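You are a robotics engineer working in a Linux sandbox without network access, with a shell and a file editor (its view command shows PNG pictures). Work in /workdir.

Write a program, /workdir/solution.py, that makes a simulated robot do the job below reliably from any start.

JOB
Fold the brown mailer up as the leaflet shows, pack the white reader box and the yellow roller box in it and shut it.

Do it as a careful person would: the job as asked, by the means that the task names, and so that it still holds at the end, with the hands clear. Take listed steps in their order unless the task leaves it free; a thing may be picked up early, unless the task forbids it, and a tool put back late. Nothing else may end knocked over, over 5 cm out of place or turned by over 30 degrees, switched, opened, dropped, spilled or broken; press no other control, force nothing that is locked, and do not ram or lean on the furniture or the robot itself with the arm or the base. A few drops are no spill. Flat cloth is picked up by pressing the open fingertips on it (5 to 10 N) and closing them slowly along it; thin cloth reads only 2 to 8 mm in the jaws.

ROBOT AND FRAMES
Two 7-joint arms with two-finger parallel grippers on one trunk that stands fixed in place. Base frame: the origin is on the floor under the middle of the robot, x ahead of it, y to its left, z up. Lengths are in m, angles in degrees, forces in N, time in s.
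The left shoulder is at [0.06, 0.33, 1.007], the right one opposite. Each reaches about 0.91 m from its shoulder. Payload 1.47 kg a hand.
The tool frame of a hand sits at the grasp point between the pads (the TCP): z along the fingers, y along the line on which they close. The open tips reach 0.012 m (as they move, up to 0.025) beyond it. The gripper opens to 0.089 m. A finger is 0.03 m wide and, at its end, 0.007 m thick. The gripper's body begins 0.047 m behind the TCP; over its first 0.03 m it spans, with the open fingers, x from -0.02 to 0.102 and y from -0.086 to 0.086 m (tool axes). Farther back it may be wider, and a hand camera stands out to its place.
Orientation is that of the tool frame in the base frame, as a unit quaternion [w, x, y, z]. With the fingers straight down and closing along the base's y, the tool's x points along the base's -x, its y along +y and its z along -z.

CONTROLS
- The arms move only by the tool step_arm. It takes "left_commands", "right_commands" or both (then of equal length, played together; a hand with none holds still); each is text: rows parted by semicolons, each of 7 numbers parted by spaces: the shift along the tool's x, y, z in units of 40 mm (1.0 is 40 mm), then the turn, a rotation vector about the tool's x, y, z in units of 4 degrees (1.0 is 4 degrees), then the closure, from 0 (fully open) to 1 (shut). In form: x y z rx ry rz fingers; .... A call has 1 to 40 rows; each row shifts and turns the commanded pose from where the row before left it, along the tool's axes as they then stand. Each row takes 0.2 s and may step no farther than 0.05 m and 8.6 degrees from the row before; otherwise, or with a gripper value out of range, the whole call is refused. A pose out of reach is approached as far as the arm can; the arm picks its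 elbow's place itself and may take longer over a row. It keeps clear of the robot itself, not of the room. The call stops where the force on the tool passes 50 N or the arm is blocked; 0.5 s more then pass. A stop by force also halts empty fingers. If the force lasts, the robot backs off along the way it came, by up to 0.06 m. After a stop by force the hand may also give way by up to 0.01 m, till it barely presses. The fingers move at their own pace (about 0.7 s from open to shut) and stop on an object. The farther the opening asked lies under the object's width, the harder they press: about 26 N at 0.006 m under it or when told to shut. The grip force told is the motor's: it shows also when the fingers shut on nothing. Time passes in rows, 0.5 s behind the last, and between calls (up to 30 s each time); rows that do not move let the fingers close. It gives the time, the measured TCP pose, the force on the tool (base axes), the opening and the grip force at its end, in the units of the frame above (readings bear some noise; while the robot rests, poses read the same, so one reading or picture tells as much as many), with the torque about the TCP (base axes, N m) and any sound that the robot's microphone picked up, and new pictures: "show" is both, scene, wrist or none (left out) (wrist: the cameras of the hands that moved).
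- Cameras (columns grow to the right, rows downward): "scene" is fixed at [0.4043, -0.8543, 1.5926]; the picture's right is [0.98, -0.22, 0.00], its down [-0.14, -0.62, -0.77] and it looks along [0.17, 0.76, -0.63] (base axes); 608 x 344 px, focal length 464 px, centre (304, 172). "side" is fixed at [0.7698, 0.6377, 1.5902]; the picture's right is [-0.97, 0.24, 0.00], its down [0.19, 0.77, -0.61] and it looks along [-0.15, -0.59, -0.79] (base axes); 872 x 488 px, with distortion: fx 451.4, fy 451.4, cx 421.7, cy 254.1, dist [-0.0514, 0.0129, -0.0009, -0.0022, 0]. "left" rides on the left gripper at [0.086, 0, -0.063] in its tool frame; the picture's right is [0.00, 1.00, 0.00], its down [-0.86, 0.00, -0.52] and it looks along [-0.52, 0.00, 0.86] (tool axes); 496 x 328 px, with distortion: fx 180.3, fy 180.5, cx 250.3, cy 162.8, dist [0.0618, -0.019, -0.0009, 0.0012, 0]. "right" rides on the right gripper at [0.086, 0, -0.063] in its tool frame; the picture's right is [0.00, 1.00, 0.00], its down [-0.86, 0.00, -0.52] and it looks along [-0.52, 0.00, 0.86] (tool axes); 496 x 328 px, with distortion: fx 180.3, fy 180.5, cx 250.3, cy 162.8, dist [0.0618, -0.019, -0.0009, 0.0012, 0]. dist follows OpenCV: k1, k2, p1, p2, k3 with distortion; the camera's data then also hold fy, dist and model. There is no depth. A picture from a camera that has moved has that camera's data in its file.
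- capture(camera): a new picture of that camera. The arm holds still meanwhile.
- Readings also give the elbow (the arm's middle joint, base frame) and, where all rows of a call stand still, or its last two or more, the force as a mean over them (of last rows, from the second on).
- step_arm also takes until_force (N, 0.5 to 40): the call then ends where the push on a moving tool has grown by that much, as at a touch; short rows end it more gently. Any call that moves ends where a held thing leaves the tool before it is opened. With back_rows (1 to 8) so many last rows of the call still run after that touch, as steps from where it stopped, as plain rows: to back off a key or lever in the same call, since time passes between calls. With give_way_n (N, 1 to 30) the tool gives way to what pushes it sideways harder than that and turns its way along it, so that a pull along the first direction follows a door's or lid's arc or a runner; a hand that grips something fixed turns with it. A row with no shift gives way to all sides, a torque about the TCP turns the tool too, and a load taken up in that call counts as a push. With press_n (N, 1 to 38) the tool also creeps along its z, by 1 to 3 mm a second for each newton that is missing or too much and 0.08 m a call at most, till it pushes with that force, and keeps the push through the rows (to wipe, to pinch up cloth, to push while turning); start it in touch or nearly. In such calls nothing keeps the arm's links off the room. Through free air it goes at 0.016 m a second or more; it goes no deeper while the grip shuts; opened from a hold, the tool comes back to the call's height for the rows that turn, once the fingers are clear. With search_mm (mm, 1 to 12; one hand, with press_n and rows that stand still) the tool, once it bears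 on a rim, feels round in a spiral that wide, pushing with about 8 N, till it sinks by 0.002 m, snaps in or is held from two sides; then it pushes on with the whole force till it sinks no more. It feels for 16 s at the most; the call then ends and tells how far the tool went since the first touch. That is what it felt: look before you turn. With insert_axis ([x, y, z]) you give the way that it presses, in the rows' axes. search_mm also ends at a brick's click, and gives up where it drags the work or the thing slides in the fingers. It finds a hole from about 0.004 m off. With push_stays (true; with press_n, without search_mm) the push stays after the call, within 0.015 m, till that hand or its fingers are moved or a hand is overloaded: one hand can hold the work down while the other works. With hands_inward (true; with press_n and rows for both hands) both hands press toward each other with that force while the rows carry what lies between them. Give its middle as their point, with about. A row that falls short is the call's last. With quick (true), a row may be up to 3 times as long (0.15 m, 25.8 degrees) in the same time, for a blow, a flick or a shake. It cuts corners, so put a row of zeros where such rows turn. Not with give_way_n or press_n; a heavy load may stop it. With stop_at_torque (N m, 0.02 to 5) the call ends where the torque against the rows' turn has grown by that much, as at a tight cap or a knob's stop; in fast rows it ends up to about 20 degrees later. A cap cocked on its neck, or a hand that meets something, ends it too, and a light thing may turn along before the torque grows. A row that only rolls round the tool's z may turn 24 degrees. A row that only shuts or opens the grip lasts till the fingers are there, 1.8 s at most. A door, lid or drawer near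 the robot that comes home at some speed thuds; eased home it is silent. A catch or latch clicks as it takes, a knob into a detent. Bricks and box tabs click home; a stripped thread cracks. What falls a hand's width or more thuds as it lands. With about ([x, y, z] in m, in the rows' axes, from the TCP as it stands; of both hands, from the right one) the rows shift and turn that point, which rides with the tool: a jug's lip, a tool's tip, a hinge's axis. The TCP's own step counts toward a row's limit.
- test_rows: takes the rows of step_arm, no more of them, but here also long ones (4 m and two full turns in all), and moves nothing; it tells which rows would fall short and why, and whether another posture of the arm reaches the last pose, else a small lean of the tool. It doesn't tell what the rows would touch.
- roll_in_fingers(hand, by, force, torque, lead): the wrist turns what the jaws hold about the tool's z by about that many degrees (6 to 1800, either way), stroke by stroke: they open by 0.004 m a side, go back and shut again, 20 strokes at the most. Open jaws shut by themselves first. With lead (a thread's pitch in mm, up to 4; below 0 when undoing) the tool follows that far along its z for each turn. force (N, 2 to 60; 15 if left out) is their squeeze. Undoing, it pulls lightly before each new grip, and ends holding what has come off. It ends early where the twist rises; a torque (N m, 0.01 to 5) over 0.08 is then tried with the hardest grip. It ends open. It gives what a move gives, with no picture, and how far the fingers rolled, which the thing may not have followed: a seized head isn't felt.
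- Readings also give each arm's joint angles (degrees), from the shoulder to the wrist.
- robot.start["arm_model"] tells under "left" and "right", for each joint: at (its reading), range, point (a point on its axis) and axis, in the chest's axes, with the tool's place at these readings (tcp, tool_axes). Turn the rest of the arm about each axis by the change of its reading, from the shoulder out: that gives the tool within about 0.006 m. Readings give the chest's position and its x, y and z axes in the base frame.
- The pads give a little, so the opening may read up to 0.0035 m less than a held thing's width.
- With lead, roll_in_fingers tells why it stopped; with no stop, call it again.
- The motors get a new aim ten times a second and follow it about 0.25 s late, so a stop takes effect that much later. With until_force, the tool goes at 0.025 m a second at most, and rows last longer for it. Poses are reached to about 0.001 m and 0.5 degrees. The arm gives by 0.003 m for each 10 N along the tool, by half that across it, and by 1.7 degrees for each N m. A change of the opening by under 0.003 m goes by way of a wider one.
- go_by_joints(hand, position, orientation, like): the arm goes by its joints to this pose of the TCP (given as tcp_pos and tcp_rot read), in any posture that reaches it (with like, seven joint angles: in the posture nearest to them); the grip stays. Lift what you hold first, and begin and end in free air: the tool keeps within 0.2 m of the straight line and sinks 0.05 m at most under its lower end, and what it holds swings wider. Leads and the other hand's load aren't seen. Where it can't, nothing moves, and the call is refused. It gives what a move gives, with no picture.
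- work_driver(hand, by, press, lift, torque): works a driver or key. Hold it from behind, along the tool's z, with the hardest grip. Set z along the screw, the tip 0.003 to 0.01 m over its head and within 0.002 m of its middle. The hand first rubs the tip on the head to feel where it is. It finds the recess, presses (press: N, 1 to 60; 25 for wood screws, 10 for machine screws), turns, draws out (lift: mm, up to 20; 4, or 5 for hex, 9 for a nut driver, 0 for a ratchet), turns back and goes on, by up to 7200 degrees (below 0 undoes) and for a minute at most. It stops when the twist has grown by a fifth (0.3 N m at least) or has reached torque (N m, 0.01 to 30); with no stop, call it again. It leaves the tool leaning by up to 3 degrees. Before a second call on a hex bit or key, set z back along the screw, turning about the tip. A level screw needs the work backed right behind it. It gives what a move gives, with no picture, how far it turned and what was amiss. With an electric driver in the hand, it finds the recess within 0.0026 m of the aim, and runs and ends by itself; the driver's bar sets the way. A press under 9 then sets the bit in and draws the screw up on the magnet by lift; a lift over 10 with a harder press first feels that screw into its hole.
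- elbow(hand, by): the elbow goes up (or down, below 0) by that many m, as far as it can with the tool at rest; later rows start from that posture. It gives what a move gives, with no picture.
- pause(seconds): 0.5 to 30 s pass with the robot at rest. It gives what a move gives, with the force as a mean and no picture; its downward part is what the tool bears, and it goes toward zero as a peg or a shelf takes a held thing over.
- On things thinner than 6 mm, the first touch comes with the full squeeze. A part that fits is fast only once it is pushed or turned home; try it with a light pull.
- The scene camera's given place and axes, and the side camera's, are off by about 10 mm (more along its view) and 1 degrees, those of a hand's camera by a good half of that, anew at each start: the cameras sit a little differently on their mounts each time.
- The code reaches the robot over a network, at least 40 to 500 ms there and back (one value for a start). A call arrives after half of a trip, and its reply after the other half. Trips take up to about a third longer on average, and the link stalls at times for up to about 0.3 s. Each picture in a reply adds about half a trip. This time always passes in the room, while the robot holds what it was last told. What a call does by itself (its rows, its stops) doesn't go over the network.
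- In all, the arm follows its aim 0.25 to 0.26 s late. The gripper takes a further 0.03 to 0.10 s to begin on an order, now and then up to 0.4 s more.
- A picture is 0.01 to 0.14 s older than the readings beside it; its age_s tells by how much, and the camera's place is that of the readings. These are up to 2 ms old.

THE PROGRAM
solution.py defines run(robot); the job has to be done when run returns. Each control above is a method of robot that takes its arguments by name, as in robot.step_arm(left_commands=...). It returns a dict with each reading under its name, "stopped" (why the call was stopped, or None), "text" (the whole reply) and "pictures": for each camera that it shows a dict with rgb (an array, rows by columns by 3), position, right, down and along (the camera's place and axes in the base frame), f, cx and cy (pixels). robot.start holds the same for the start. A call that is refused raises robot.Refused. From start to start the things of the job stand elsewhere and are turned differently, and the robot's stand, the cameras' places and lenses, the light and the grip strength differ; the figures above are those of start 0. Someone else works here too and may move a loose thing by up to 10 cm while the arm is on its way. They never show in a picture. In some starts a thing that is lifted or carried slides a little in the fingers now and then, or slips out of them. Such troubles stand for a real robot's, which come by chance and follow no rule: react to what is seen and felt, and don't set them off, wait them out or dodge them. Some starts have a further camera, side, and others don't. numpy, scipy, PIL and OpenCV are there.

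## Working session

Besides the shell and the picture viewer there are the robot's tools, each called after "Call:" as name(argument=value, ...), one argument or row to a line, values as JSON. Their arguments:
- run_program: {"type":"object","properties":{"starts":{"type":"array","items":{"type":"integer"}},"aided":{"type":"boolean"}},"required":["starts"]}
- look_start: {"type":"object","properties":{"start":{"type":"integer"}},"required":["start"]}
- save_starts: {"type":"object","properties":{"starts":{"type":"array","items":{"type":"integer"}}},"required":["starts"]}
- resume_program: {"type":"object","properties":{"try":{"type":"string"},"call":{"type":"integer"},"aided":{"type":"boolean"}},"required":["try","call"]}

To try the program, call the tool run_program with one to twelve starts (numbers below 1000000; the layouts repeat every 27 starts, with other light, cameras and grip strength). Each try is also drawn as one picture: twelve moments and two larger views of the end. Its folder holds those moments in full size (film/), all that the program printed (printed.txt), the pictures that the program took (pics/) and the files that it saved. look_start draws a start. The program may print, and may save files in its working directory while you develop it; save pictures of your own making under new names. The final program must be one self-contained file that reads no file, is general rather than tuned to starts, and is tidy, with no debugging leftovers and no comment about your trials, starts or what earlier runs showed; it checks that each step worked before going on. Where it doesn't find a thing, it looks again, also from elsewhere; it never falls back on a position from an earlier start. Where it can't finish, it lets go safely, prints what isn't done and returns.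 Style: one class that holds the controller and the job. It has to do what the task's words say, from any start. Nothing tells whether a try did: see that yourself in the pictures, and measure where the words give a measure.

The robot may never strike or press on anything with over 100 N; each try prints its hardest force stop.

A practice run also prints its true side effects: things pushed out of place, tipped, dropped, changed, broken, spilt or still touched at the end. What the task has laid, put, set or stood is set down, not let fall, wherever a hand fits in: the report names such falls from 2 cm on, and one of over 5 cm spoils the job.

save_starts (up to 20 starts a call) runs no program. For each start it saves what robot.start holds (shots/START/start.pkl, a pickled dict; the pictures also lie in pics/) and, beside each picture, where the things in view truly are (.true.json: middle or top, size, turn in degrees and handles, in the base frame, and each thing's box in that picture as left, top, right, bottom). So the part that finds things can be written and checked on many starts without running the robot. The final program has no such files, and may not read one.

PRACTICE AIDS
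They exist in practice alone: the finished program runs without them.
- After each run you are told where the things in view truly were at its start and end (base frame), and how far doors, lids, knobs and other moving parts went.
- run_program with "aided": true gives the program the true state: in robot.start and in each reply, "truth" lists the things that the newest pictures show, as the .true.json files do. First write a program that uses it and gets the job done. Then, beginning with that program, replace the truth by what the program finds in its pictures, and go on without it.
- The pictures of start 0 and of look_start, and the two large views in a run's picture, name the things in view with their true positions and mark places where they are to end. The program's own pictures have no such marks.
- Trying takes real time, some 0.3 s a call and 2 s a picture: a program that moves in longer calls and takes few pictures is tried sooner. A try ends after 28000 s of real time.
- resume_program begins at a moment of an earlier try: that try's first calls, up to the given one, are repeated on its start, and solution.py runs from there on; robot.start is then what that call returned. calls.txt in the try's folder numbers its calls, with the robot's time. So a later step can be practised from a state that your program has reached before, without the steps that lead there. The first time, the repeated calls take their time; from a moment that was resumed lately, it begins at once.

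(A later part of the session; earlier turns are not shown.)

```bash
cd /workdir && cat src/60_pack.py src/70_shut.py dev_tail.py build.py
```

```text
    # ---------------------------------------------------------------- packing

    @staticmethod
    def over_bench(point, camera, rise, width, lean, tilt=0):
        """Waypoint with the lowest corner of the open fingertips just over a point of the bench, plus a rise.

        The point and the camera's bearing are in the robot's frame."""
        axes = yawed(camera) @ rotation((1, 0, 0), tilt) @ downward(0, lean, 0)
        height = max(2.5 + 15 * sind(abs(lean)) + (width / 2 + 4.6) * sind(abs(tilt)), 6.5) + rise
        closure = closure_for(width)
        return np.array([point[0], point[1], BENCH + height]) - axes[:, 2] * tip_reach(closure), axes, closure

    def clearance(self, waypoint):
        """How far a hand stays from the mailer and from other things, which are taken to be as tall as they are wide."""
        middles = waypoint[0] + HAND_SPHERES[:, :3] @ waypoint[1].T
        to_card = np.linalg.norm(middles[:, None] - self.rims(self.state())[0], axis=2).min(1)
        heights = 6 * ndimage.distance_transform_edt(self.blocked) + 20 * self.blocked
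        cells = (middles[:, :2] - (AREA[0][0], AREA[1][0])) / 5
        over = middles[:, 2] - BENCH - ndimage.map_coordinates(heights, cells.T, order=1, mode='nearest')
        return (np.minimum(to_card, over) - HAND_SPHERES[:, 3]).min()

    def choose_grasp(self, box):
        """Hand, camera bearing, lean and tilt with which a box can be gripped across its width."""
        nearer = RIGHT if box['middle'][1] < self.origin[1] else LEFT
        for side in (nearer, -nearer):
            for lean, tilt, skew in GRASPS:
                for camera in sorted((box['yaw'] + skew, box['yaw'] + skew + 180), key=cosd):
                    low, high = (self.over_bench(box['middle'], camera, rise, 50, lean, tilt) for rise in (0, 90))
                    if abs(self.wrist_roll(side, low)) < 168 and self.clearance(low) > 3 and all(
                            self.posture(side, (position + (position - self.shoulder(side)) / 60, axes))[1] < 1
                            for position, axes, _ in (low, high)):
                        return side, camera, lean, tilt
        raise RuntimeError('the box is out of reach')

    def swivel(self, side, start, end):
        """Waypoints from one to another, with the wrist rolling the way that its range allows."""
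        bearings = [np.degrees(np.arctan2(axes[1, 0], axes[0, 0])) for _, axes, _ in (start, end)]
        roll = self.wrist_roll(side, end) - self.wrist_roll(side, start)
        turn = roll + wrap(bearings[1] - bearings[0] - roll)
        return [(start[0] + (end[0] - start[0]) * share,
                 yawed(turn * share) @ blend(start[1], yawed(-turn) @ end[1], share), end[2])
                for share in np.linspace(0, 1, 2 + int(abs(turn) // 34))[1:]]

    def search_box(self, name):
        """Look for a box in the mailer and on both sides of it."""
        for side in HAND:
            self.ready(side, 0)
        for stations in (((110, -40, 0), (240, 120, 90)), ((350, -60, 0), (350, 150, 60))):
            views = []
            for u, v, camera in stations:
                self.move({side: [self.at((u, v, 270), downward(camera), side=side)] for side in HAND})
                views += self.shots(RIGHT, LEFT)
            self.boxes[name] = self.find_box(name, views)
            if self.boxes[name]:
                break
        for side in HAND:
            self.park(side, 260)
        if not self.boxes[name]:
            raise RuntimeError('the %s is not in sight' % name)

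    def pick_up(self, name):
        """Look at a box from above, grip it and lift it. Gives the hand and its lean."""
        for _ in range(4):
            if not self.boxes[name]:
                self.search_box(name)
            expected = self.boxes[name]
            side, camera, lean, tilt = self.choose_grasp(expected)
            self.park(-side, 260)
            self.park(side, 280)
            above = self.over_bench(expected['middle'], camera, 90, JAWS, lean, tilt)
            self.move({side: self.swivel(side, self.here(side), self.shifted(above, (0, 0, 70))) + [above]})
            box = self.boxes[name] = self.find_box(name, self.shots(side))
            if box and np.linalg.norm(box['middle'] - expected['middle']) < 20 > abs(wrap(box['yaw'] - expected['yaw'], 180)):
                camera += wrap(box['yaw'] - expected['yaw'], 180)
                width = box['size'][1]

                def around(rise, gap):
                    return self.over_bench(box['middle'], camera, rise, width + gap, lean, tilt)

                self.move({side: [around(rise, 18) for rise in (60, 40, box['size'][2] + 4)]})
                self.move({side: [around(0, 18)]}, until_force=8)
                if not self.reading['stopped']:
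                    self.move({side: [around(0, gap) for gap in (8, 2, -8, -8)]})
                    self.move({side: [self.here(side, (0, 0, rise)) for rise in (5, 20, 42)]})
                    if abs(self.opening(side) - width) < 5:
                        return side, lean
                self.boxes[name] = None
                self.move({side: [self.here(side, closure=closure_for(width + 18))] * 2})
            self.move({side: [self.here(side, (0, 0, 110))]})
        raise RuntimeError('the %s could not be picked up' % name)

    def carry(self, name, side, path):
        """Take the held box along waypoints, and make sure that it is still held."""
        self.move({side: [(position, axes, self.closure[side]) for position, axes, _ in path]})
        if abs(self.opening(side) - self.boxes[name]['size'][1]) > 4:
            self.boxes[name] = None
            raise RuntimeError('the %s has slipped from the fingers' % name)

    def set_down(self, name, side, point, camera, lean):
        """Lower the held box till it stands, let go of it and lift the hand."""
        width = self.boxes[name]['size'][1]
        self.carry(name, side, [self.over_bench(point, camera, rise, width, lean) for rise in (45, 25, 14)])
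        self.move({side: [self.over_bench(point, camera, -2, width, lean)[:2] + (self.closure[side],)]}, until_force=4)
        self.move({side: [self.here(side, (0, 0, rise), closure_for(width + 10)) for rise in (0, 0, 1, 25, 60, 110)]})
        self.boxes[name] = dict(self.boxes[name], middle=np.array([*point[:2], BENCH + 9]), yaw=camera)

    def set_aside(self, name, side, lean):
        """Put the held box on the nearest free spot that its hand reaches well."""
        grid, taken = self.bench_grid(5), self.blocked | self.reserved
        for other, box in self.boxes.items():
            if box and other != name:
                taken = taken | self.covered(box, 5)
        room = 5 * ndimage.distance_transform_edt(~taken)
        reach = np.linalg.norm((grid - self.shoulder(side))[..., :2], axis=-1)
        cost = (np.linalg.norm(grid - self.boxes[name]['middle'], axis=-1) + 30 * np.maximum(58 - room, 0)
                + 5 * np.maximum(np.abs(reach - 490) - 150, 0))
        spot = grid[np.unravel_index(cost.argmin(), cost.shape)]
        outward = spot - self.shoulder(side)
        camera = np.degrees(np.arctan2(outward[1], outward[0])) + np.clip(self.wrist_roll(side, self.here(side)), -150, 150)
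        self.carry(name, side, self.swivel(side, self.here(side), self.over_bench(spot, camera, 45, 40, lean)))
        self.set_down(name, side, spot, camera, lean)

    def packed(self, name):
        box = self.boxes[name]
        return box is not None and (np.abs(self.axes.T @ (box['middle'] - self.origin))[:2] < (80, 45)).all()

    def pack(self, name):
        """Fetch a box, carry it round the raised lid and set it down in the mailer."""
        if not self.boxes[name]:
            self.search_box(name)
        if self.packed(name):
            return
        side, lean = self.pick_up(name)
        if lean < 10:
            self.set_aside(name, side, lean)
            side, lean = self.pick_up(name)
        camera, u = self.yaw - 90, GOODS[name][3]

        def over(point, rise, turn=0):
            return self.over_bench(self.origin + self.axes @ (*point, 0), camera - side * turn, rise, 40, lean)

        start_u, start_v, _ = self.tip(side)
        path = [self.here(side, (np.sign(start_u) * max(270 - abs(start_u), 0) if start_v > 0 else 0, 0, 0))]
        path += self.swivel(side, path[0], over((np.sign(start_u) * 250, -40), 50, 35))
        self.carry(name, side, path + [over((np.sign(start_u) * 170, -20), 85, 20), over((u, -10), 85)])
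        self.look()
        self.set_down(name, side, self.origin + self.axes @ (u, 3, 0), camera, lean)
        self.move({side: [self.at((u, 20, 190), downward(-90, 8, -90), 0)]})
        self.boxes[name] = self.find_box(name, self.shots(side))
        self.move({side: [self.station(side, -120, 260)]})
        if not self.packed(name):
            raise RuntimeError('the %s is not to be seen in the mailer' % name)

    # ---------------------------------------------------------------- lid

    def lid_lean(self):
        return np.clip(self.angle['back wall'] + self.angle['lid'] - 90, -5, 15)

    def fold_tuck_flap(self):
        """Pinch the tuck flap from the side and turn it far over."""
        def pinching(angle, u, closure):
            crease = on_lid(lean, 0, LID)
            return self.turned(self.at(crease + (u, 0, 28), sideways((1, 0, 0), (0, 0, -1)), closure),
                               crease, (1, 0, 0), lean + angle)

        self.hold_side_wall(LEFT)
        self.ready(RIGHT, 0)
        self.look('lid')
        lean, start = self.lid_lean(), self.angle['tuck flap']
        self.swing(RIGHT, pinching(start, 200, 0.5))
        self.move({RIGHT: [pinching(start, u, closure) for u, closure in ((110, 0.5), (66, 0.5), (66, 1), (66, 1))]})
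        if not 1.2 < self.opening(RIGHT) < 6:
            raise RuntimeError('the right hand missed the tuck flap')
        self.move({RIGHT: [pinching(angle, 66, 1) for angle in (*np.linspace(start, 108, 15), *np.linspace(100, 60, 6))]
                   + [pinching(60, u, 0.7) for u in (66, 66, 160)] + [pinching(30, 200, 1)]})
        self.angle['tuck flap'] = 52
        self.ready(RIGHT, 0)
        self.check(tuck_flap=38)

    def fold_wing(self, side):
        """Sweep a wing of the lid far in."""
        def behind(angle, shift=(0, 0, 0)):
            axes = sideways((*heading(np.interp(angle, [0, 60, 150], [20, 5, -20])), 0.4), (0, 0, 1))
            radius = np.interp(angle, [0, 60, 120], [42, 40, 38])
            tipped = lean + np.interp(angle, [0, 30, 90, 150], [0, 7, 0, -7])
            point = on_lid(tipped, WING_U + radius * cosd(angle), 56, radius * sind(angle))
            push = on_lid(tipped, -sind(angle), 0, cosd(angle)) - on_lid(tipped, 0, 0)
            return self.at(touching(point, push, axes) + shift, axes, side=side)

        if self.holds[side]:
            self.release(side)
        self.hold_side_wall(-side)
        self.ready(side, 180)
        self.look('lid')
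        lean, name = self.lid_lean(), HAND[side] + ' lid wing'
        self.move({side: [behind(0, shift) for shift in ((70, 15, 40), (30, 15, 0), (0, 12, 0))]
                   + [behind(angle) for angle in (*range(0, 136, 15), 152, 135, 120, 100, 80, 60)]
                   + [behind(60, shift) for shift in ((60, -20, 20), (110, -20, 50))]})
        self.angle[name] = 80
        self.park(side)
        self.check(**{name: 68})

    def lean_on_left_wall(self, u):
        """Press on the left wall's top with the leaning fingers, whose side then funnels the wing in from u."""
        height = RIM_Z + (SIDE_U + 1.2 - u) * sind(28) / cosd(28)
        self.move({LEFT: [self.at((u + out, -3, height + rise), downward(0, 28, 0), 1, (-15, 0, 0), LEFT)
                          for out, rise in ((12, 8), (0, 3))]})
        self.press(LEFT, 15)
        self.holds[LEFT] = 'wall top'

    def shut_lid(self):
        """Bring the lid down with the open jaws astride its corner, so that wing and tuck flap go in with it."""
        def at_wing(angle, length, u, width, gap=0):
            axes = downward(40, 22, 0)
            point = on_lid(angle, u - width * axes[0, 1], length, -1.3 - gap)
            return self.at(point, axes, closure_for(width), (-15, -width / 2, 0))

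        def at_corner(length, u, width, axes):
            return self.at(on_lid(54, u, length, -1.3), axes, closure_for(width), (-15, -width / 2, 0))

        def at_flap(angle, bend, radius):
            back = on_lid(angle, 45, 68, -1.3)
            span = on_lid(angle, 45, LID + radius * cosd(bend) + 1.3 * sind(bend),
                          radius * sind(bend) - 1.3 * cosd(bend)) - back
            width = np.linalg.norm(span)
            return self.at(back, downward(0, np.degrees(np.arctan2(-span[2], -span[1])), -90), closure_for(width),
                           (0, -width / 2, 0))

        def on_top(angle, length, lean):
            return self.at(on_lid(angle, 30, length, -1.3), downward(0, lean, 90), 0.35, (0, -33.5 if lean > 0 else -29, 0))

        for side in HAND:
            if self.holds[side]:
                self.release(side)
            self.ready(side, 0)
        self.look('lid')
        self.move({LEFT: [self.at((u, -3, z), downward(0, 28, 0), 1, (-15, 0, 0), LEFT) for u, z in ((170, 120), (125, 80))]})
        self.lean_on_left_wall(85)
        start = at_wing(self.lid_lean(), 78, 125, 85, 10)
        self.move({RIGHT: [self.shifted(start, shift) for shift in ((40, 0, 90), (10, 0, 40), (0, 0, 0))]
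                   + [at_wing(*step) for step in ((10, 76, 110, 70), (18, 72, 97, 58), (26, 66, 88, 52), (34, 60, 84, 50),
                                                  (40, 57, 84, 50))]
                   + [at_wing(angle, 56, 84, 48) for angle in (44, 48, 51, 54)]})
        self.move({RIGHT: [at_corner(60, 55, 70, downward(40, 18, 10)), at_corner(66, 55, 88, downward(35, 14, 60)),
                           at_corner(68, 50, 88, downward(18, 15, 90)), at_corner(68, 35, 88, downward(0, 15, 90))]
                   + [at_flap(54, bend, radius) for bend, radius in ((55, 44), (70, 42), (85, 40), (100, 38), (115, 36))]
                   + [at_flap(*step) for step in ((57, 115, 35), (60, 115, 34), (63, 113, 32), (66, 110, 30), (69, 106, 28))]})
        self.lean_on_left_wall(93)
        self.move({RIGHT: [on_top(*step) for step in ((70, 72, -8), (74, 76, 5), (80, 80, 14), (86, 84, 18), (90, 86, 18),
                                                      (93, 86, 18), (90, 86, 18), (85, 86, 18), (75, 86, 18))]})
        self.move({RIGHT: [self.here(RIGHT, (30, 0, 90))]})
        self.angle.update({'lid': 90, 'tuck flap': 88, 'left lid wing': 89, 'right lid wing': 89})
        self.park(RIGHT)
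        self.release(LEFT)
        self.check(lid=84, front_wall=80)


# ---- development harness
import pickle, json, os, sys, time
np.set_printoptions(suppress=True, precision=1, linewidth=200)
class Quit(BaseException): pass
class Spy:
    def __init__(s, r): s.r = r; s.Refused = r.Refused; s.start = r.start; s.T = {}; s.new = {}
    def __getattr__(s, n):
        def f(**k):
            rep = getattr(s.r, n)(**k); t = rep.get('truth')
            if t is not None:
                for x in (t['things'] if isinstance(t, dict) else t): s.T[x['name']] = s.new[x['name']] = x
            return rep
        return f
LOG = open('log.txt', 'w')
def log(*a): print(*a, file=LOG, flush=True)
def short(n): return ''.join(w[0] for w in n.split()) if ' ' in n else n
class Dev(MailerJob):
    def where(s):
        f = sys._getframe(2)
        while f.f_code.co_name in ('move', 'push', 'press', 'settle', 'park', 'ready', 'check', 'carry', 'note', 'swing'): f = f.f_back
        return '%s:%d' % (f.f_code.co_name, f.f_lineno)
    def true(s): return {n[13:]: x['now'] for n, x in s.robot.new.items() if 'now' in x and n.startswith('brown mailer')}
    def note(s, r):
        super().note(r); w = s.where()
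        ex = [l[:170] for l in r['text'].split('\n') if 'reach' in l or l.startswith('heard') or 'stopped' in l]
        log('%6.1f' % r['clock'], w, *[f'{HAND[h][0].upper()} {s.tip(h)} {s.opening(h):.0f} F{s.force(h)}' for h in HAND],
            ' '.join('%s%.0f' % (short(n), a) for n, a in s.true().items() if abs(a) > .5), *['\n   !! ' + e for e in ex])
        s.robot.new.clear()
    def fit(s, *a, **k):
        r = super().fit(*a, **k); s.q = r[1]; s.doubt = r[2]; return r
    def look(s, *f):
        w = s.where(); s.robot.new.clear(); before = s.state()
        try: return super().look(*f)
        finally:
            m = s.robot.new.get('brown mailer'); T = s.true()
            e = 'no truth (%.1f %.1f %.1f)' % (*s.origin[:2], s.yaw) if m is None else 'err %s %.1f at %.0f %.0f %.1f tilt %s' % ((s.axes.T @ (s.origin - np.array(m['centre']) * 1000))[:2], wrap(s.yaw - m['yaw']), *s.origin[:2], s.yaw, m['tilt'])
            log('  LOOK', w, 'q%.2f' % s.q, e, ' '.join('%s%s%.0f/%s' % ('*' * (n in f), short(n), a, '%.0f' % T[n] if n in T else '') for n, a in s.angle.items() if n in f or (abs(a - T[n]) > 2 if n in T else False)))
            pickle.dump((before, s.state(), T, m, f, s.mount, s.reading['clock']), open('look_%05.1f.pkl' % s.reading['clock'], 'wb'))
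    def find_box(s, n, v):
        b = super().find_box(n, v); t = s.robot.T.get(n, {}); log('  BOX', n, b, t.get('centre'), t.get('yaw')); return b
    def choose_grasp(s, b):
        r = super().choose_grasp(b); log('  GRASP', r); return r
    def plan_route(s, b, e):
        r = super().plan_route(b, e); log('  ROUTE', e, r[0], r[-1], len(r)); pickle.dump((b, e, r, s.state(), s.mount), open('route.pkl', 'wb')); return r
    def attempt(s, what, *a):
        i = [x[0] for x in s.stages()].index(what)
        if i < s.first: return True
        if i > LAST: raise Quit
        log('== STAGE', i, what, s.reading['clock'])
        pickle.dump({k: v for k, v in s.__dict__.items() if k not in ('robot', 'reading')} | dict(first=i), open('stage%d.pkl' % i, 'wb'))
        return super().attempt(what, *a)
    def let_go(s):
        log('== TROUBLE', repr(sys.exc_info()[1])); s.troubles += 1
        if s.troubles > TROUBLES: raise Quit
        super().let_go()
def run(robot):
    spy = Spy(robot)
    if RESUME:
        j = Dev.__new__(Dev); j.__dict__.update(pickle.load(open(RESUME, 'rb'))); j.robot = spy; j.reading = robot.start
    else:
        j = Dev(spy); j.first = 0
    j.troubles = 0
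    try: j.run()
    except Quit: print('quit at', j.reading['clock'])
import glob,sys
def build(extra=''):
    open('/workdir/solution.py','w').write(''.join(open(f).read() for f in sorted(glob.glob('/workdir/src/*.py')))+extra)
if __name__=='__main__':
    a=sys.argv[1:]   # LAST TROUBLES [RESUME]
    build(open('/workdir/dev_tail.py').read()+'LAST=%s;TROUBLES=%s;RESUME=%r\n'%(a[0],a[1],a[2] if len(a)>2 else None) if a else '')
```

```bash
cd /workdir; wc steps.py; ls runs | tail -8; ls runs/*043* 2>/dev/null | head -60
```

```text
  227   781 15950 steps.py
042_start1
042_start13
042_start2
042_start5
043_start1
043_start13
043_start2
043_start5
runs/043_start1:
calls.txt
film
film.png
log.txt
look_093.8.pkl
look_104.5.pkl
look_116.6.pkl
look_123.6.pkl
look_141.7.pkl
look_157.9.pkl
look_163.3.pkl
look_185.5.pkl
pics
printed.txt
route.pkl
solution.py
stage0.pkl
stage1.pkl

runs/043_start13:
calls.txt
film
film.png
log.txt
look_043.4.pkl
look_057.8.pkl
look_114.2.pkl
look_121.8.pkl
look_143.1.pkl
look_166.3.pkl
look_172.6.pkl
pics
printed.txt
route.pkl
solution.py
stage0.pkl
stage1.pkl
stage2.pkl

runs/043_start2:
calls.txt
film
film.png
log.txt
look_046.2.pkl
look_052.1.pkl
look_071.1.pkl
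look_084.0.pkl
look_090.0.pkl
look_112.2.pkl
pics
printed.txt
route.pkl
solution.py
stage0.pkl
stage1.pkl

runs/043_start5:
calls.txt
```

```bash
cd /workdir && cat steps.py
```

```text
from dev import *
def settle(c,h,z,off):
    for k in range(3):
        e=z-c.tip(h,off)[2]
        if abs(e)<.25: break
        c.play(**{h:[c.here(h,[0,0,e])]})
def flip(c,A=65,N=10):
    W=c.W; off=(15,0,0); RL=ori(90,15,90); RR=ori(90,1,90); U=30
    c.hold('left',(-15,92),RL,0,f=30,other=dict(right=[W([U,-122,1.2],RR,1,off)]),want=(0,3))
    settle(c,'right',.4,off)
    c.play(right=[c.here('right')]*7,press_n=N,insert_axis=c.axis('right',[0,1,0]))
    t=c.tip('right',off);print('edge',t,c.F('right'),c.F('left'))
    r=min(56.5-t[1],175)
    P=lambda a,r:[U,56.5-r*cosd(a)-1.3*sind(a),1.2+r*sind(a)-1.3*cosd(a)]
    pre=lambda a:np.interp(a,[0,10,35,45,65],[0.5,1.5,2.5,5,20])
    c.play(right=[W(P(a,r-pre(a)),RR,1,off) for a in np.arange(2,A+1,3)])
    print('flip',c.tip('right',off),c.F('right'),c.F('left'),c.ang('front wall','back wall'))
    c.play(right=[W(P(a,r-20),RR,1,off) for a in (55,45)]+[W(P(35,r+5),RR,1,off),W(P(28,r+30),RR,1,off)])
    c.play(left=[c.here('left',[0,0,30]),W([-15,24,50],RL,0)])
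    c.play(left=[W([-15,24,z],RL,0) for z in range(40,12,-4)])
def front(c,N=12,A=149):
    W=c.W; off=(15,0,0); RL=ori(90,20,90); RR=ori(90,1,90); U=35
    c.hold('left',(-15,24),RL,0,f=30,other=dict(right=[W([U,-128,15],RR,1,off)]),want=(0,3))
    c.locate('side')
    c.play(right=[W([U,-122,1.2],RR,1,off)]); settle(c,'right',.4,off)
    c.play(right=[c.here('right')]*7,press_n=N,insert_axis=c.axis('right',[0,1,0]))
    t=c.tip('right',off);print('edge',t,c.F('right'))
    P=lambda a,r,u=U:[u,-56.5-r*cosd(a)-1.3*sind(a),1.2+r*sind(a)-1.3*cosd(a)]
    r=min(-56.5-t[1],61)-2
    c.play(right=[W(P(a,r),RR,1,off) for a in range(4,57,4)])
    print('lift',c.F('right'),c.ang('front wall'))
    R2=lambda a:ori(90,np.interp(a,[115,150],[35,17]),-90); U=80
    c.play(right=[W(P(56,70),RR,1,off),W(P(30,82,50),ori(90,15,-90),1,off),W([U,-130,20],R2(0),1,off)]+[W(P(a,52,U),R2(a),1,off) for a in [*range(20,141,10),A]])
    print('over',c.F('right'),c.ang('front wall','left front ear'))
    c.play(right=[W(P(a,54,U),R2(a),1,off) for a in range(135,70,-15)]+[W([U,-80,90],R2(0),1,off)])
    print('free',c.ang('front wall','left front ear','back wall'))
def arcpt(a,r,u): return np.array([u,56.5+r*cosd(a)+1.3*sind(a),1.2+r*sind(a)-1.3*cosd(a)])
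def back(c,A=149):
    W=c.W; RL=ori(180,5,180)
    R0=look([.77,0,.64],[-1,0,0]); R1=look([.88,.15,.45],[-.3,0,1])
    T=lambda a,r,u,R:W(touch(arcpt(a,r,u),[0,-sind(a),cosd(a)],R),R,1)
    c.play(left=[c.here('left',[0,0,25]),W([-60,0,90],ori(120),.2),W([-205,0,70],RL,.2)],right=[W([140,-80,110],ori(90,15,-45),1),W([230,60,110],ori(140,20,0),1),W([150,228,90],R0,1)])
    c.hold('left',(-205,0),RL,.2,f=25,other=dict(right=[W([115,228,50],R0,1),W([100,228,34],R0,1),W([76,228,33],R0,1)]))
    print('under',c.F('right'),c.ang('back wall','lid'))
    c.play(right=[T(a,r,66,slerp(R0,R1,k)) for a,r,k in((25,182,.3),(35,182,.7),(45,182,1),(55,182,1),(65,182,1))])
    R2=ori(180,28,45); RA=lambda a:slerp(R1,R2,np.interp(a,[95,135],[0,1])); r=lambda a:np.interp(a,[75,95,115,135,145],[180,150,100,60,52])
    c.play(right=[T(a,r(a),62,RA(a)) for a in [*range(75,136,10),140,145,A]])
    print('over',c.F('right'),c.ang('back wall','lid','tuck flap','right lid wing','left outer wall','right back ear','front wall')); c.see('side','scene')
    c.play(right=[T(a,r(a),62,RA(a)) for a in range(145,64,-10)]+[W([190,130,170],R1,1)])
    print('free',c.ang('back wall','lid','tuck flap','right lid wing','right back ear','front wall'))
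def ear(c,s,k,E=152):
    """s side, k=+1 back, -1 front"""
    h=HAND[s]; W=lambda p,R:c.W(mir(s,p),mirR(s,R),1); names=[h+(' back' if k>0 else ' front')+' ear','back wall' if k>0 else 'front wall']
    z=20 if k>0 else 16
    def P(e,r,R,lean):
        n=np.array([-sind(e),-k*cosd(e),0]); p=np.array([95+r*cosd(e),k*(56.5+z*np.tan(np.radians(lean))-r*sind(e)),z])
        return touch(p-1.3*n,n,R)
    if k>0: RR=lambda e:ori(np.interp(e,[0,120],[0,-25]),np.interp(e,[0,45,135],[30,30,15]),np.interp(e,[0,60,150],[0,0,-70])); r=lambda e:np.interp(e,[0,60,100],[52,45,38])
    else: RR=lambda e:ori(0,12,0); r=lambda e:np.interp(e,[0,60,100],[46,40,36])
    ln=(lambda e:np.interp(e,[0,90,150],[0,8,20])) if k>0 else (lambda e:15)
    p0=P(0,r(0),RR(0),15)+[0,k*(14 if k>0 else 30),0]
    c.play(**{h:[W(p0+[60,0,90],RR(0)),W(p0+[25,0,45],RR(0)),W(p0,RR(0))]+[W(P(e,r(e),RR(e),ln(e)),RR(e)) for e in range(0,91,15)]})
    print('ear90',c.F(h),c.ang(*names,h+' lid wing','lid'))
    c.play(**{h:[W(P(e,r(e),RR(e),ln(e)),RR(e)) for e in (105,120,135,E)]})
    print('earover',c.F(h),c.ang(*names,h+' lid wing','lid'))
    back=[P(e,r(e),RR(e),ln(e)) for e in (130,110,90,70)]
    c.play(**{h:[W(p,RR(e)) for p,e in zip(back,(130,110,90,70))]+[W(back[-1]+[45,-k*5,70],RR(70))]})
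    print('earfree',c.ang(*names))
def begin(c):
    c.joints('left',c.W([-15,92,120],ori(90,15,90),0)); c.joints('right',c.W([30,-130,120],ori(90),1))
def d2(a): return np.array([cosd(a),sind(a)])
def EP(c,s,u,z,g): return c.W(mir(s,[u,1,z]),mirR(s,ori(-90,9,-90)),g)
def pinch_ears(c,s,Z=26):
    h=HAND[s]; nm=[h+' front ear',h+' back ear','front wall','back wall',h+' outer wall']
    W=lambda u,z,g:EP(c,s,u,z,g)
    c.joints(h,c.W(mir(s,[110,-50,140]),mirR(s,ori(-90,9,-90)),.7)); c.play(**{h:[W(100,110,.7)]}); c.see(h)
    c.play(**{h:[W(100,90,.7),W(100,Z+4,.7),W(98,Z,.8),W(96,Z,.9),W(95,Z,1),W(95,Z,1)]}); print('pinched',c.tip(h),c.F(h),c.ang(*nm))
def press(c,h,f,n=8,**kw):
    out=c.M.T@(c.cmd[h][0]-c.arm[h].P[0]); d=np.r_[-.2*f*out[:2]/np.linalg.norm(out[:2]),0]
    c.play(**{h:[c.here(h,d*k) for k in np.interp(range(n),[1,n-3],[0,1])]},press_n=f,insert_axis=c.axis(h,[0,0,-1]),push_stays=True)
def drag(c,s):
    h=HAND[s]; nm=[h+' front ear',h+' back ear','front wall','back wall','lid']
    press(c,h,28,12); print('dragged',c.tip(h),c.F(h),c.ang(*nm))
def strip(t1,t2,r):
    """point on the outer face, r from the top hinge"""
    return np.array([98.3,1.2])+61*d2(t1)+r*d2(t1+t2)+1.25*d2(t1+t2-90)
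def turn(c,w,p,axis,a):
    """waypoint w turned about the axis through p (mailer frame, mm)"""
    Q=c.M@Rot.from_rotvec(np.radians(a)*np.array(axis,float)).as_matrix()@c.M.T; P=c.O+c.M@np.array(p,float)/1000
    return (P+Q@(w[0]-P),Q@w[1],w[2])
def FW(c,s,r,g,a=75,u=50): return c.W(mir(s,[u,-56.5-r*cosd(a),1.2+r*sind(a)]),mirR(s,ori(0,90-a,-90)),g)
def grab(c,s,press_n=15):
    h=HAND[s]
    c.play(**{h:[FW(c,s,110,.55,72),FW(c,s,60,.55,72),FW(c,s,18,.55,72),FW(c,s,18,.8,73),FW(c,s,18,1),FW(c,s,18,1)]})
    if press_n: press(c,h,press_n,6)
    c.locate('side'); print('grab',c.tip(h),c.F(h),c.last[h+'_opening'])
def drop(c,s):
    h=HAND[s]
    c.play(**{h:[FW(c,s,18,1),FW(c,s,18,.7),FW(c,s,18,.6,72),FW(c,s,110,.6,72),c.W(mir(s,[200,-40,170]),mirR(s,ori(0,10,0)),1)]})
def edge(a,t): return np.array([-98.3,1.2])+196.6*d2(a)+128*d2(a+t)
def EG(c,s,V,p,lean=35,az=180,hh=14):
    q=p+d2(-lean)*(15*abs(cosd(az))+11.5*abs(sind(az)))
    return c.W(mir(s,[q[0],V,q[1]]),mirR(s,ori(az,lean,0)),1,(0,0,-hh))
def logger(c,s):
    h=HAND[s]; o=HAND[-s]; nm=[h+x for x in(' outer wall',' wall top',' inner wall',' front ear',' back ear')]+['front wall','back wall']
    def log(t): print(t,'tip',c.tip(h),'op %.1f'%(c.last[h+'_opening']*1000),'F',c.F(h),c.F(o),c.ang(*nm))
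    return log
def raise_(c,s,V=-10,T=9):
    h=HAND[s]; o=HAND[-s]; log=logger(c,s); E=lambda *a,**k:EG(c,s,V,*a,**k)
    w0=FW(c,-s,18,1); tilt=lambda a:turn(c,w0,[-s*98.3,0,0],[0,-s,0],a)
    c.joints(h,E(np.array([245,120]))); c.see(h,'side')
    c.play(**{o:[tilt(a) for a in np.linspace(0,T,6)]}); log('tilted'); c.see('side')
    c.play(**{h:[E(edge(T,0)+[20,10],hh=28),E(edge(T,0)+[10,-3],hh=28),E(edge(T,0),hh=28)]})
    ks=np.linspace(.1,1,10)
    c.play(**{h:[E(edge(T*(1-k),40*k),hh=28-14*k) for k in ks],o:[tilt(T*(1-k)) for k in ks]}); log('flat')
    up=lambda t:E(edge(0,t),np.interp(t,[40,85],[35,0]),180,np.interp(t,[50,80],[14,22]))
    c.play(**{h:[up(t) for t in np.arange(45,96,5)]}); log('up')
    c.play(**{h:[up(t) for t in range(85,34,-10)]+[E(edge(0,35)+[35,10]),E(np.array([245,170]))]}); log('free')
def roll(c,s,V=-30,skip=False):
    h=HAND[s]; log=logger(c,s); E=lambda *a,**k:EG(c,s,V,*a,**k)
    def A(q,w=0,d=4.6,lean=0,hh=0): return c.W(mir(s,[q[0],V,q[1]]),mirR(s,ori(-90,lean,0)),1-w/88.9,(0,s*(w/2+d),-hh))
    if not skip: c.joints(h,E(np.array([245,150]))); c.see(h,'side')
    if not skip: c.play(**{h:[E(edge(0,25)+[25,15])]+[E(edge(0,t),np.interp(t,[40,80],[35,0]),np.interp(t,[60,90],[180,270]),np.interp(t,[50,80],[14,22])) for t in np.arange(25,91,5)]}); log('up')
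    if not skip: c.play(**{h:[A(strip(90,t,47),0,11.5,0,7.5) for t in range(5,46,5)]}); log(45)
    c.play(**{h:[A(strip(90,45+4.5*i,44+.5*i),6.5*i,6) for i in range(1,11)]}); log(90)
    def P3(t,r):
        f=90+t; q=np.array([91.4,62.2])+r*d2(f)+1.25*d2(f-90); return A(q,100-q[0],0)
    R=mirR(s,ori(-90)); P=lambda w,z:c.W(mir(s,[100.5-w/2,V,z]),R,1-w/88.9)
    c.play(**{h:[P3(t,r) for t,r in((100,48),(110,48),(120,48),(130,50),(140,50))]+[P(42,20),P(38,11)]}); log(140)
    c.play(**{h:[P(31,10),P(26,11),P(21,13),P(17,15),P(13,17),P(10,19)]}); log('in')
    seat(c,s,V)
def seat(c,s,V=-30):
    h=HAND[s]; log=logger(c,s); R=mirR(s,ori(-90)); W=lambda z,g,v=V:c.W(mir(s,[95,v,z]),R,g)
    c.play(**{h:[W(20,1),W(20,1)]}); log('pinch')
    press(c,h,34,10); log('dragged')
def wallhold(c,s,V=-10):
    h=HAND[s]; log=logger(c,s); R=mirR(s,ori(-90,9,-90)); W=lambda z,g:c.W(mir(s,[95,V,z]),R,g)
    c.play(**{h:[W(90,.7),W(90,.7),W(50,.7),W(20,.7),W(20,1),W(20,1)]}); press(c,h,20,6); log('wallhold')
def unlock(c,s):
    h=HAND[s]; p=c.tip(h); W=lambda u,z,g,v=p[1]:EW(c,s,u,z,g,v)
    c.play(**{h:[W(s*p[0],p[2]+1,1),W(s*p[0],p[2]+2,.9),W(94,20,.85),W(99,40,.75),W(100,110,.75),W(130,150,1,-30)]})
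def ease(c,h,w):
    """take the push off and bring the measured pose to w"""
    for k in range(3):
        e=c.M.T@(w[0]-c.pose(h)[0])*1000; F=c.F(h)
        if k==0: e=e+F/2.6
        elif np.linalg.norm(e)<.7: break
        c.play(**{h:[c.here(h,e/2),c.here(h,e)]}); print('  ease',c.tip(h),c.F(h))
    c.cmd[h]=c.pose(h); c.lost[h]=False
def EW(c,s,u,z,g,v=1): return c.W(mir(s,[u,v,z]),mirR(s,ori(-90,9,-90)),g)
def upright(c,s):
    """hand s takes the ears while the other holds the front wall"""
    h,o=HAND[s],HAND[-s]; nm=[h+' front ear',h+' back ear','front wall','back wall',h+' outer wall']; Z=31
    W=lambda u,z,g,v=6.5:EW(c,s,u,z,g,v)
    c.joints(h,W(125,150,1,-30)); c.play(**{h:[W(100,110,.7)],o:[FW(c,-s,18,1,a) for a in (80,85,91)]}); press(c,o,10,5); c.locate(h,'side')
    c.play(**{h:[W(100,90,.7),W(100,Z+4,.7),W(98,Z,.8),W(95,Z,.9),W(93,Z,1),W(92,Z,1)]}); print('pinched',c.tip(h),c.F(h),c.ang(*nm))
    for k in range(3):
        if k: c.play(**{h:[c.here(h)]*8},press_n=38,insert_axis=c.axis(h,[0,0,-1]),push_stays=True)
        else: press(c,h,38,14)
        print('dragged',c.tip(h),c.F(h),c.F(o),c.ang(*nm))
        if c.tip(h)[2]<7: break
    p=c.tip(h); ease(c,h,W(p[0],p[2]+3.5,1,p[1])); print('eased',c.ang(*nm))
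    c.play(**{o:[FW(c,-s,18,1,91),FW(c,-s,18,.7,91),FW(c,-s,18,.6,91),FW(c,-s,110,.6,91)]})
def lock(c,s):
    h,o=HAND[s],HAND[-s]; nm=[h+' front ear',h+' back ear','front wall','back wall',h+' outer wall']
    W=lambda u,z,g:EW(c,s,u,z,g)
    c.joints(h,EW(c,s,110,140,.7,-50)); c.play(**{h:[W(98,110,.7)]}); c.locate(h,'side')
    c.play(**{h:[W(98,90,.7),W(98,30,.7),W(95,24,.8),W(91,18,.9),W(91,8,.9)]})
    press(c,h,20,6); print('landed',c.tip(h),c.F(h),c.ang(*nm))
    c.play(**{h:[c.here(h)[:2]+(1,)]*3},press_n=22,insert_axis=c.axis(h,[0,0,-1]),push_stays=True); print('locked',c.tip(h),c.F(h),c.ang(*nm))
    p=c.tip(o); W=lambda u,z,g,v=p[1]:EW(c,-s,u,z,g,v)
    c.play(**{o:[W(-s*p[0],p[2],.9),W(94,20,.85),W(99,40,.75),W(100,110,.75),W(130,150,1,-30)]})

def WH(c,s,z,g,V=-22): return c.W(mir(s,[95,V-(z-42)*.3,z]),mirR(s,ori(-90,18,-90)),g)
def wallhold(c,s):
    h=HAND[s]; W=lambda z,g:WH(c,s,z,g)
    c.play(**{h:[W(90,.7),W(90,.7),W(42,.7),W(42,1),W(42,1)]}); press(c,h,18,6); print('wallhold',c.tip(h),c.F(h))
def wallfree(c,s):
    h=HAND[s]; W=lambda z,g:WH(c,s,z,g)
    c.play(**{h:[W(42,1),W(42,.7),W(42,.7),W(100,.7),c.W(mir(s,[190,-50,150]),mirR(s,ori(-90,18,-90)),.7)]})
def lidlog(c,t): print(t,'R',c.tip('right'),'%.0f'%(c.last['right_opening']*1000),c.F('right'),'L',c.F('left'),c.ang('lid','tuck flap','right lid wing','left lid wing'))
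def lidpt(th,u,l,n=0): return np.array([u,56.5-l*sind(th)-n*cosd(th),62+l*cosd(th)-n*sind(th)])
def tuck(c,th=4,A=112,s=1):
    h=HAND[s]; R0=look([1,0,0],[0,0,1]); H=lidpt(th,0,109.7)
    T=lambda a,u,g:turn(c,c.W(mir(s,H+[u,0,28]),mirR(s,R0),g),H,[1,0,0],th+a)
    c.joints(h,T(0,190,.5)); c.see(h)
    c.play(**{h:[T(0,110,.5),T(0,66,.5),T(0,66,1),T(0,66,1)]}); lidlog(c,'tuck pinch')
    c.play(**{h:[T(a,66,1) for a in np.linspace(0,A,15)[1:]]}); lidlog(c,'tuck over')
    c.play(**{h:[T(a,66,1) for a in np.linspace(A,60,8)[1:]]+[T(60,66,.7),T(60,66,.7),T(60,160,.7),T(20,200,1)]}); lidlog(c,'tuck free')
def wing(c,s,th=4,A=152,jump=False):
    h=HAND[s]; RR=lambda e:look([cosd(np.interp(e,[0,60,150],[20,5,-20])),sind(np.interp(e,[0,60,150],[20,5,-20])),.4],[0,0,1])
    def P(e,r=None):
        r=r or np.interp(e,[0,60,120],[42,40,38]); t=th+np.interp(e,[0,30,90,150],[0,7,0,-7])
        p=lidpt(t,86.6+r*cosd(e),56,r*sind(e)); n=lidpt(t,-sind(e),0,cosd(e))-lidpt(t,0,0)
        return touch(p-1.3*n,n,RR(e))
    W=lambda p,e:c.W(mir(s,p),mirR(s,RR(e)),1)
    if jump: c.joints(h,W(P(0)+[70,15,40],0))
    c.play(**{h:[W(P(0)+[70,15,40],0),W(P(0)+[30,15,0],0),W(P(0)+[0,12,0],0)]+[W(P(e),e) for e in range(0,46,15)]}); lidlog(c,'wing45')
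    c.play(**{h:[W(P(e),e) for e in (60,75,90,105,120,135,A)]}); lidlog(c,'wingover')
    c.play(**{h:[W(P(e),e) for e in (135,120,100,80,60)]+[W(P(60)+[60,-20,20],60),W(P(60)+[110,-20,50],60)]}); lidlog(c,'wingfree')
def funnel(c,s=-1,lean=28,V=-3,U=85):
    h=HAND[s]; R=mirR(s,ori(0,lean,0))
    W=lambda du,z:c.W(mir(s,[U+du,V,z]),R,1,(-15,0,0))
    z=63.5+(99.5-U)*np.tan(np.radians(lean))
    c.joints(h,W(110,z+70)); c.play(**{h:[W(70,z+30),W(40,z+5),W(0,z+3)]}); press(c,h,15,6); print('funnel',c.tip(h,(-15,0,0)),c.F(h))
def shut(c,th0=4):
    h='right'
    def V(th,l,uF,w,az=40,lean=22,gap=0):
        R=ori(az,lean,0); p=lidpt(th,0,l,-1.3-gap); p[0]=uF-(R@[0,w,0])[0]
        return c.W(p,R,1-w/88.9,(-15,-w/2,0))
    up=lambda w,d:(w[0]+c.M@np.array(d)/1000,w[1],w[2])
    w=V(th0,78,125,85,gap=10)
    c.joints(h,up(w,[40,0,90])); c.play(right=[up(w,[40,0,90]),up(w,[10,0,40]),w]); lidlog(c,'V0'); c.see(h)
    c.play(right=[V(10,76,110,70),V(18,72,97,58),V(26,66,88,52),V(34,60,84,50),V(40,57,84,50)]); lidlog(c,'V40')
    c.play(right=[V(t,56,84,48) for t in (44,48,51,54)]); lidlog(c,'V54'); c.see(h,'side','left')
    def B(th,l,u,w,az,R):
        return c.W(lidpt(th,u,l,-1.3),R,1-w/88.9,(-15,-w/2,0))
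    def Q(th,l,psi,r,u=45):
        b=lidpt(th,u,l,-1.3); f=lidpt(th,u,109.7+r*cosd(psi)+1.3*sind(psi),r*sind(psi)-1.3*cosd(psi)); d=f-b; w=np.linalg.norm(d)
        return c.W(b,ori(0,np.degrees(np.arctan2(-d[2],-d[1])),-90),1-w/88.9,(0,-w/2,0))
    c.play(right=[B(54,60,55,70,40,ori(40,18,10)),B(54,66,55,88,35,ori(35,14,60)),B(54,68,50,88,18,ori(18,15,90)),B(54,68,35,88,0,ori(0,15,90))]); lidlog(c,'round')
    c.play(right=[Q(54,68,p,r) for p,r in((55,44),(70,42),(85,40),(100,38),(115,36))]); lidlog(c,'tuck115')
    c.play(right=[Q(t,68,p,r) for t,p,r in((57,115,35),(60,115,34),(63,113,32),(66,110,30),(69,106,28))]); lidlog(c,'tuckin'); c.see(h,'side')
    c.play(left=[c.here('left',[-5,0,12]),c.here('left',[-60,0,80])])
    E=lambda th,l,ln:c.W(lidpt(th,30,l,-1.3),ori(0,ln,90),.35,(0,-28.9-(4.6 if ln>0 else 0),0))
    c.play(right=[E(70,72,-8),E(74,76,5),E(80,80,14),E(86,84,18),E(90,86,18),E(93,86,18)]); lidlog(c,'down')
    c.play(right=[E(90,86,18),E(85,86,18),E(75,86,18),c.here(h,[30,0,110])]); lidlog(c,'free'); c.see(h,'side','scene')
```

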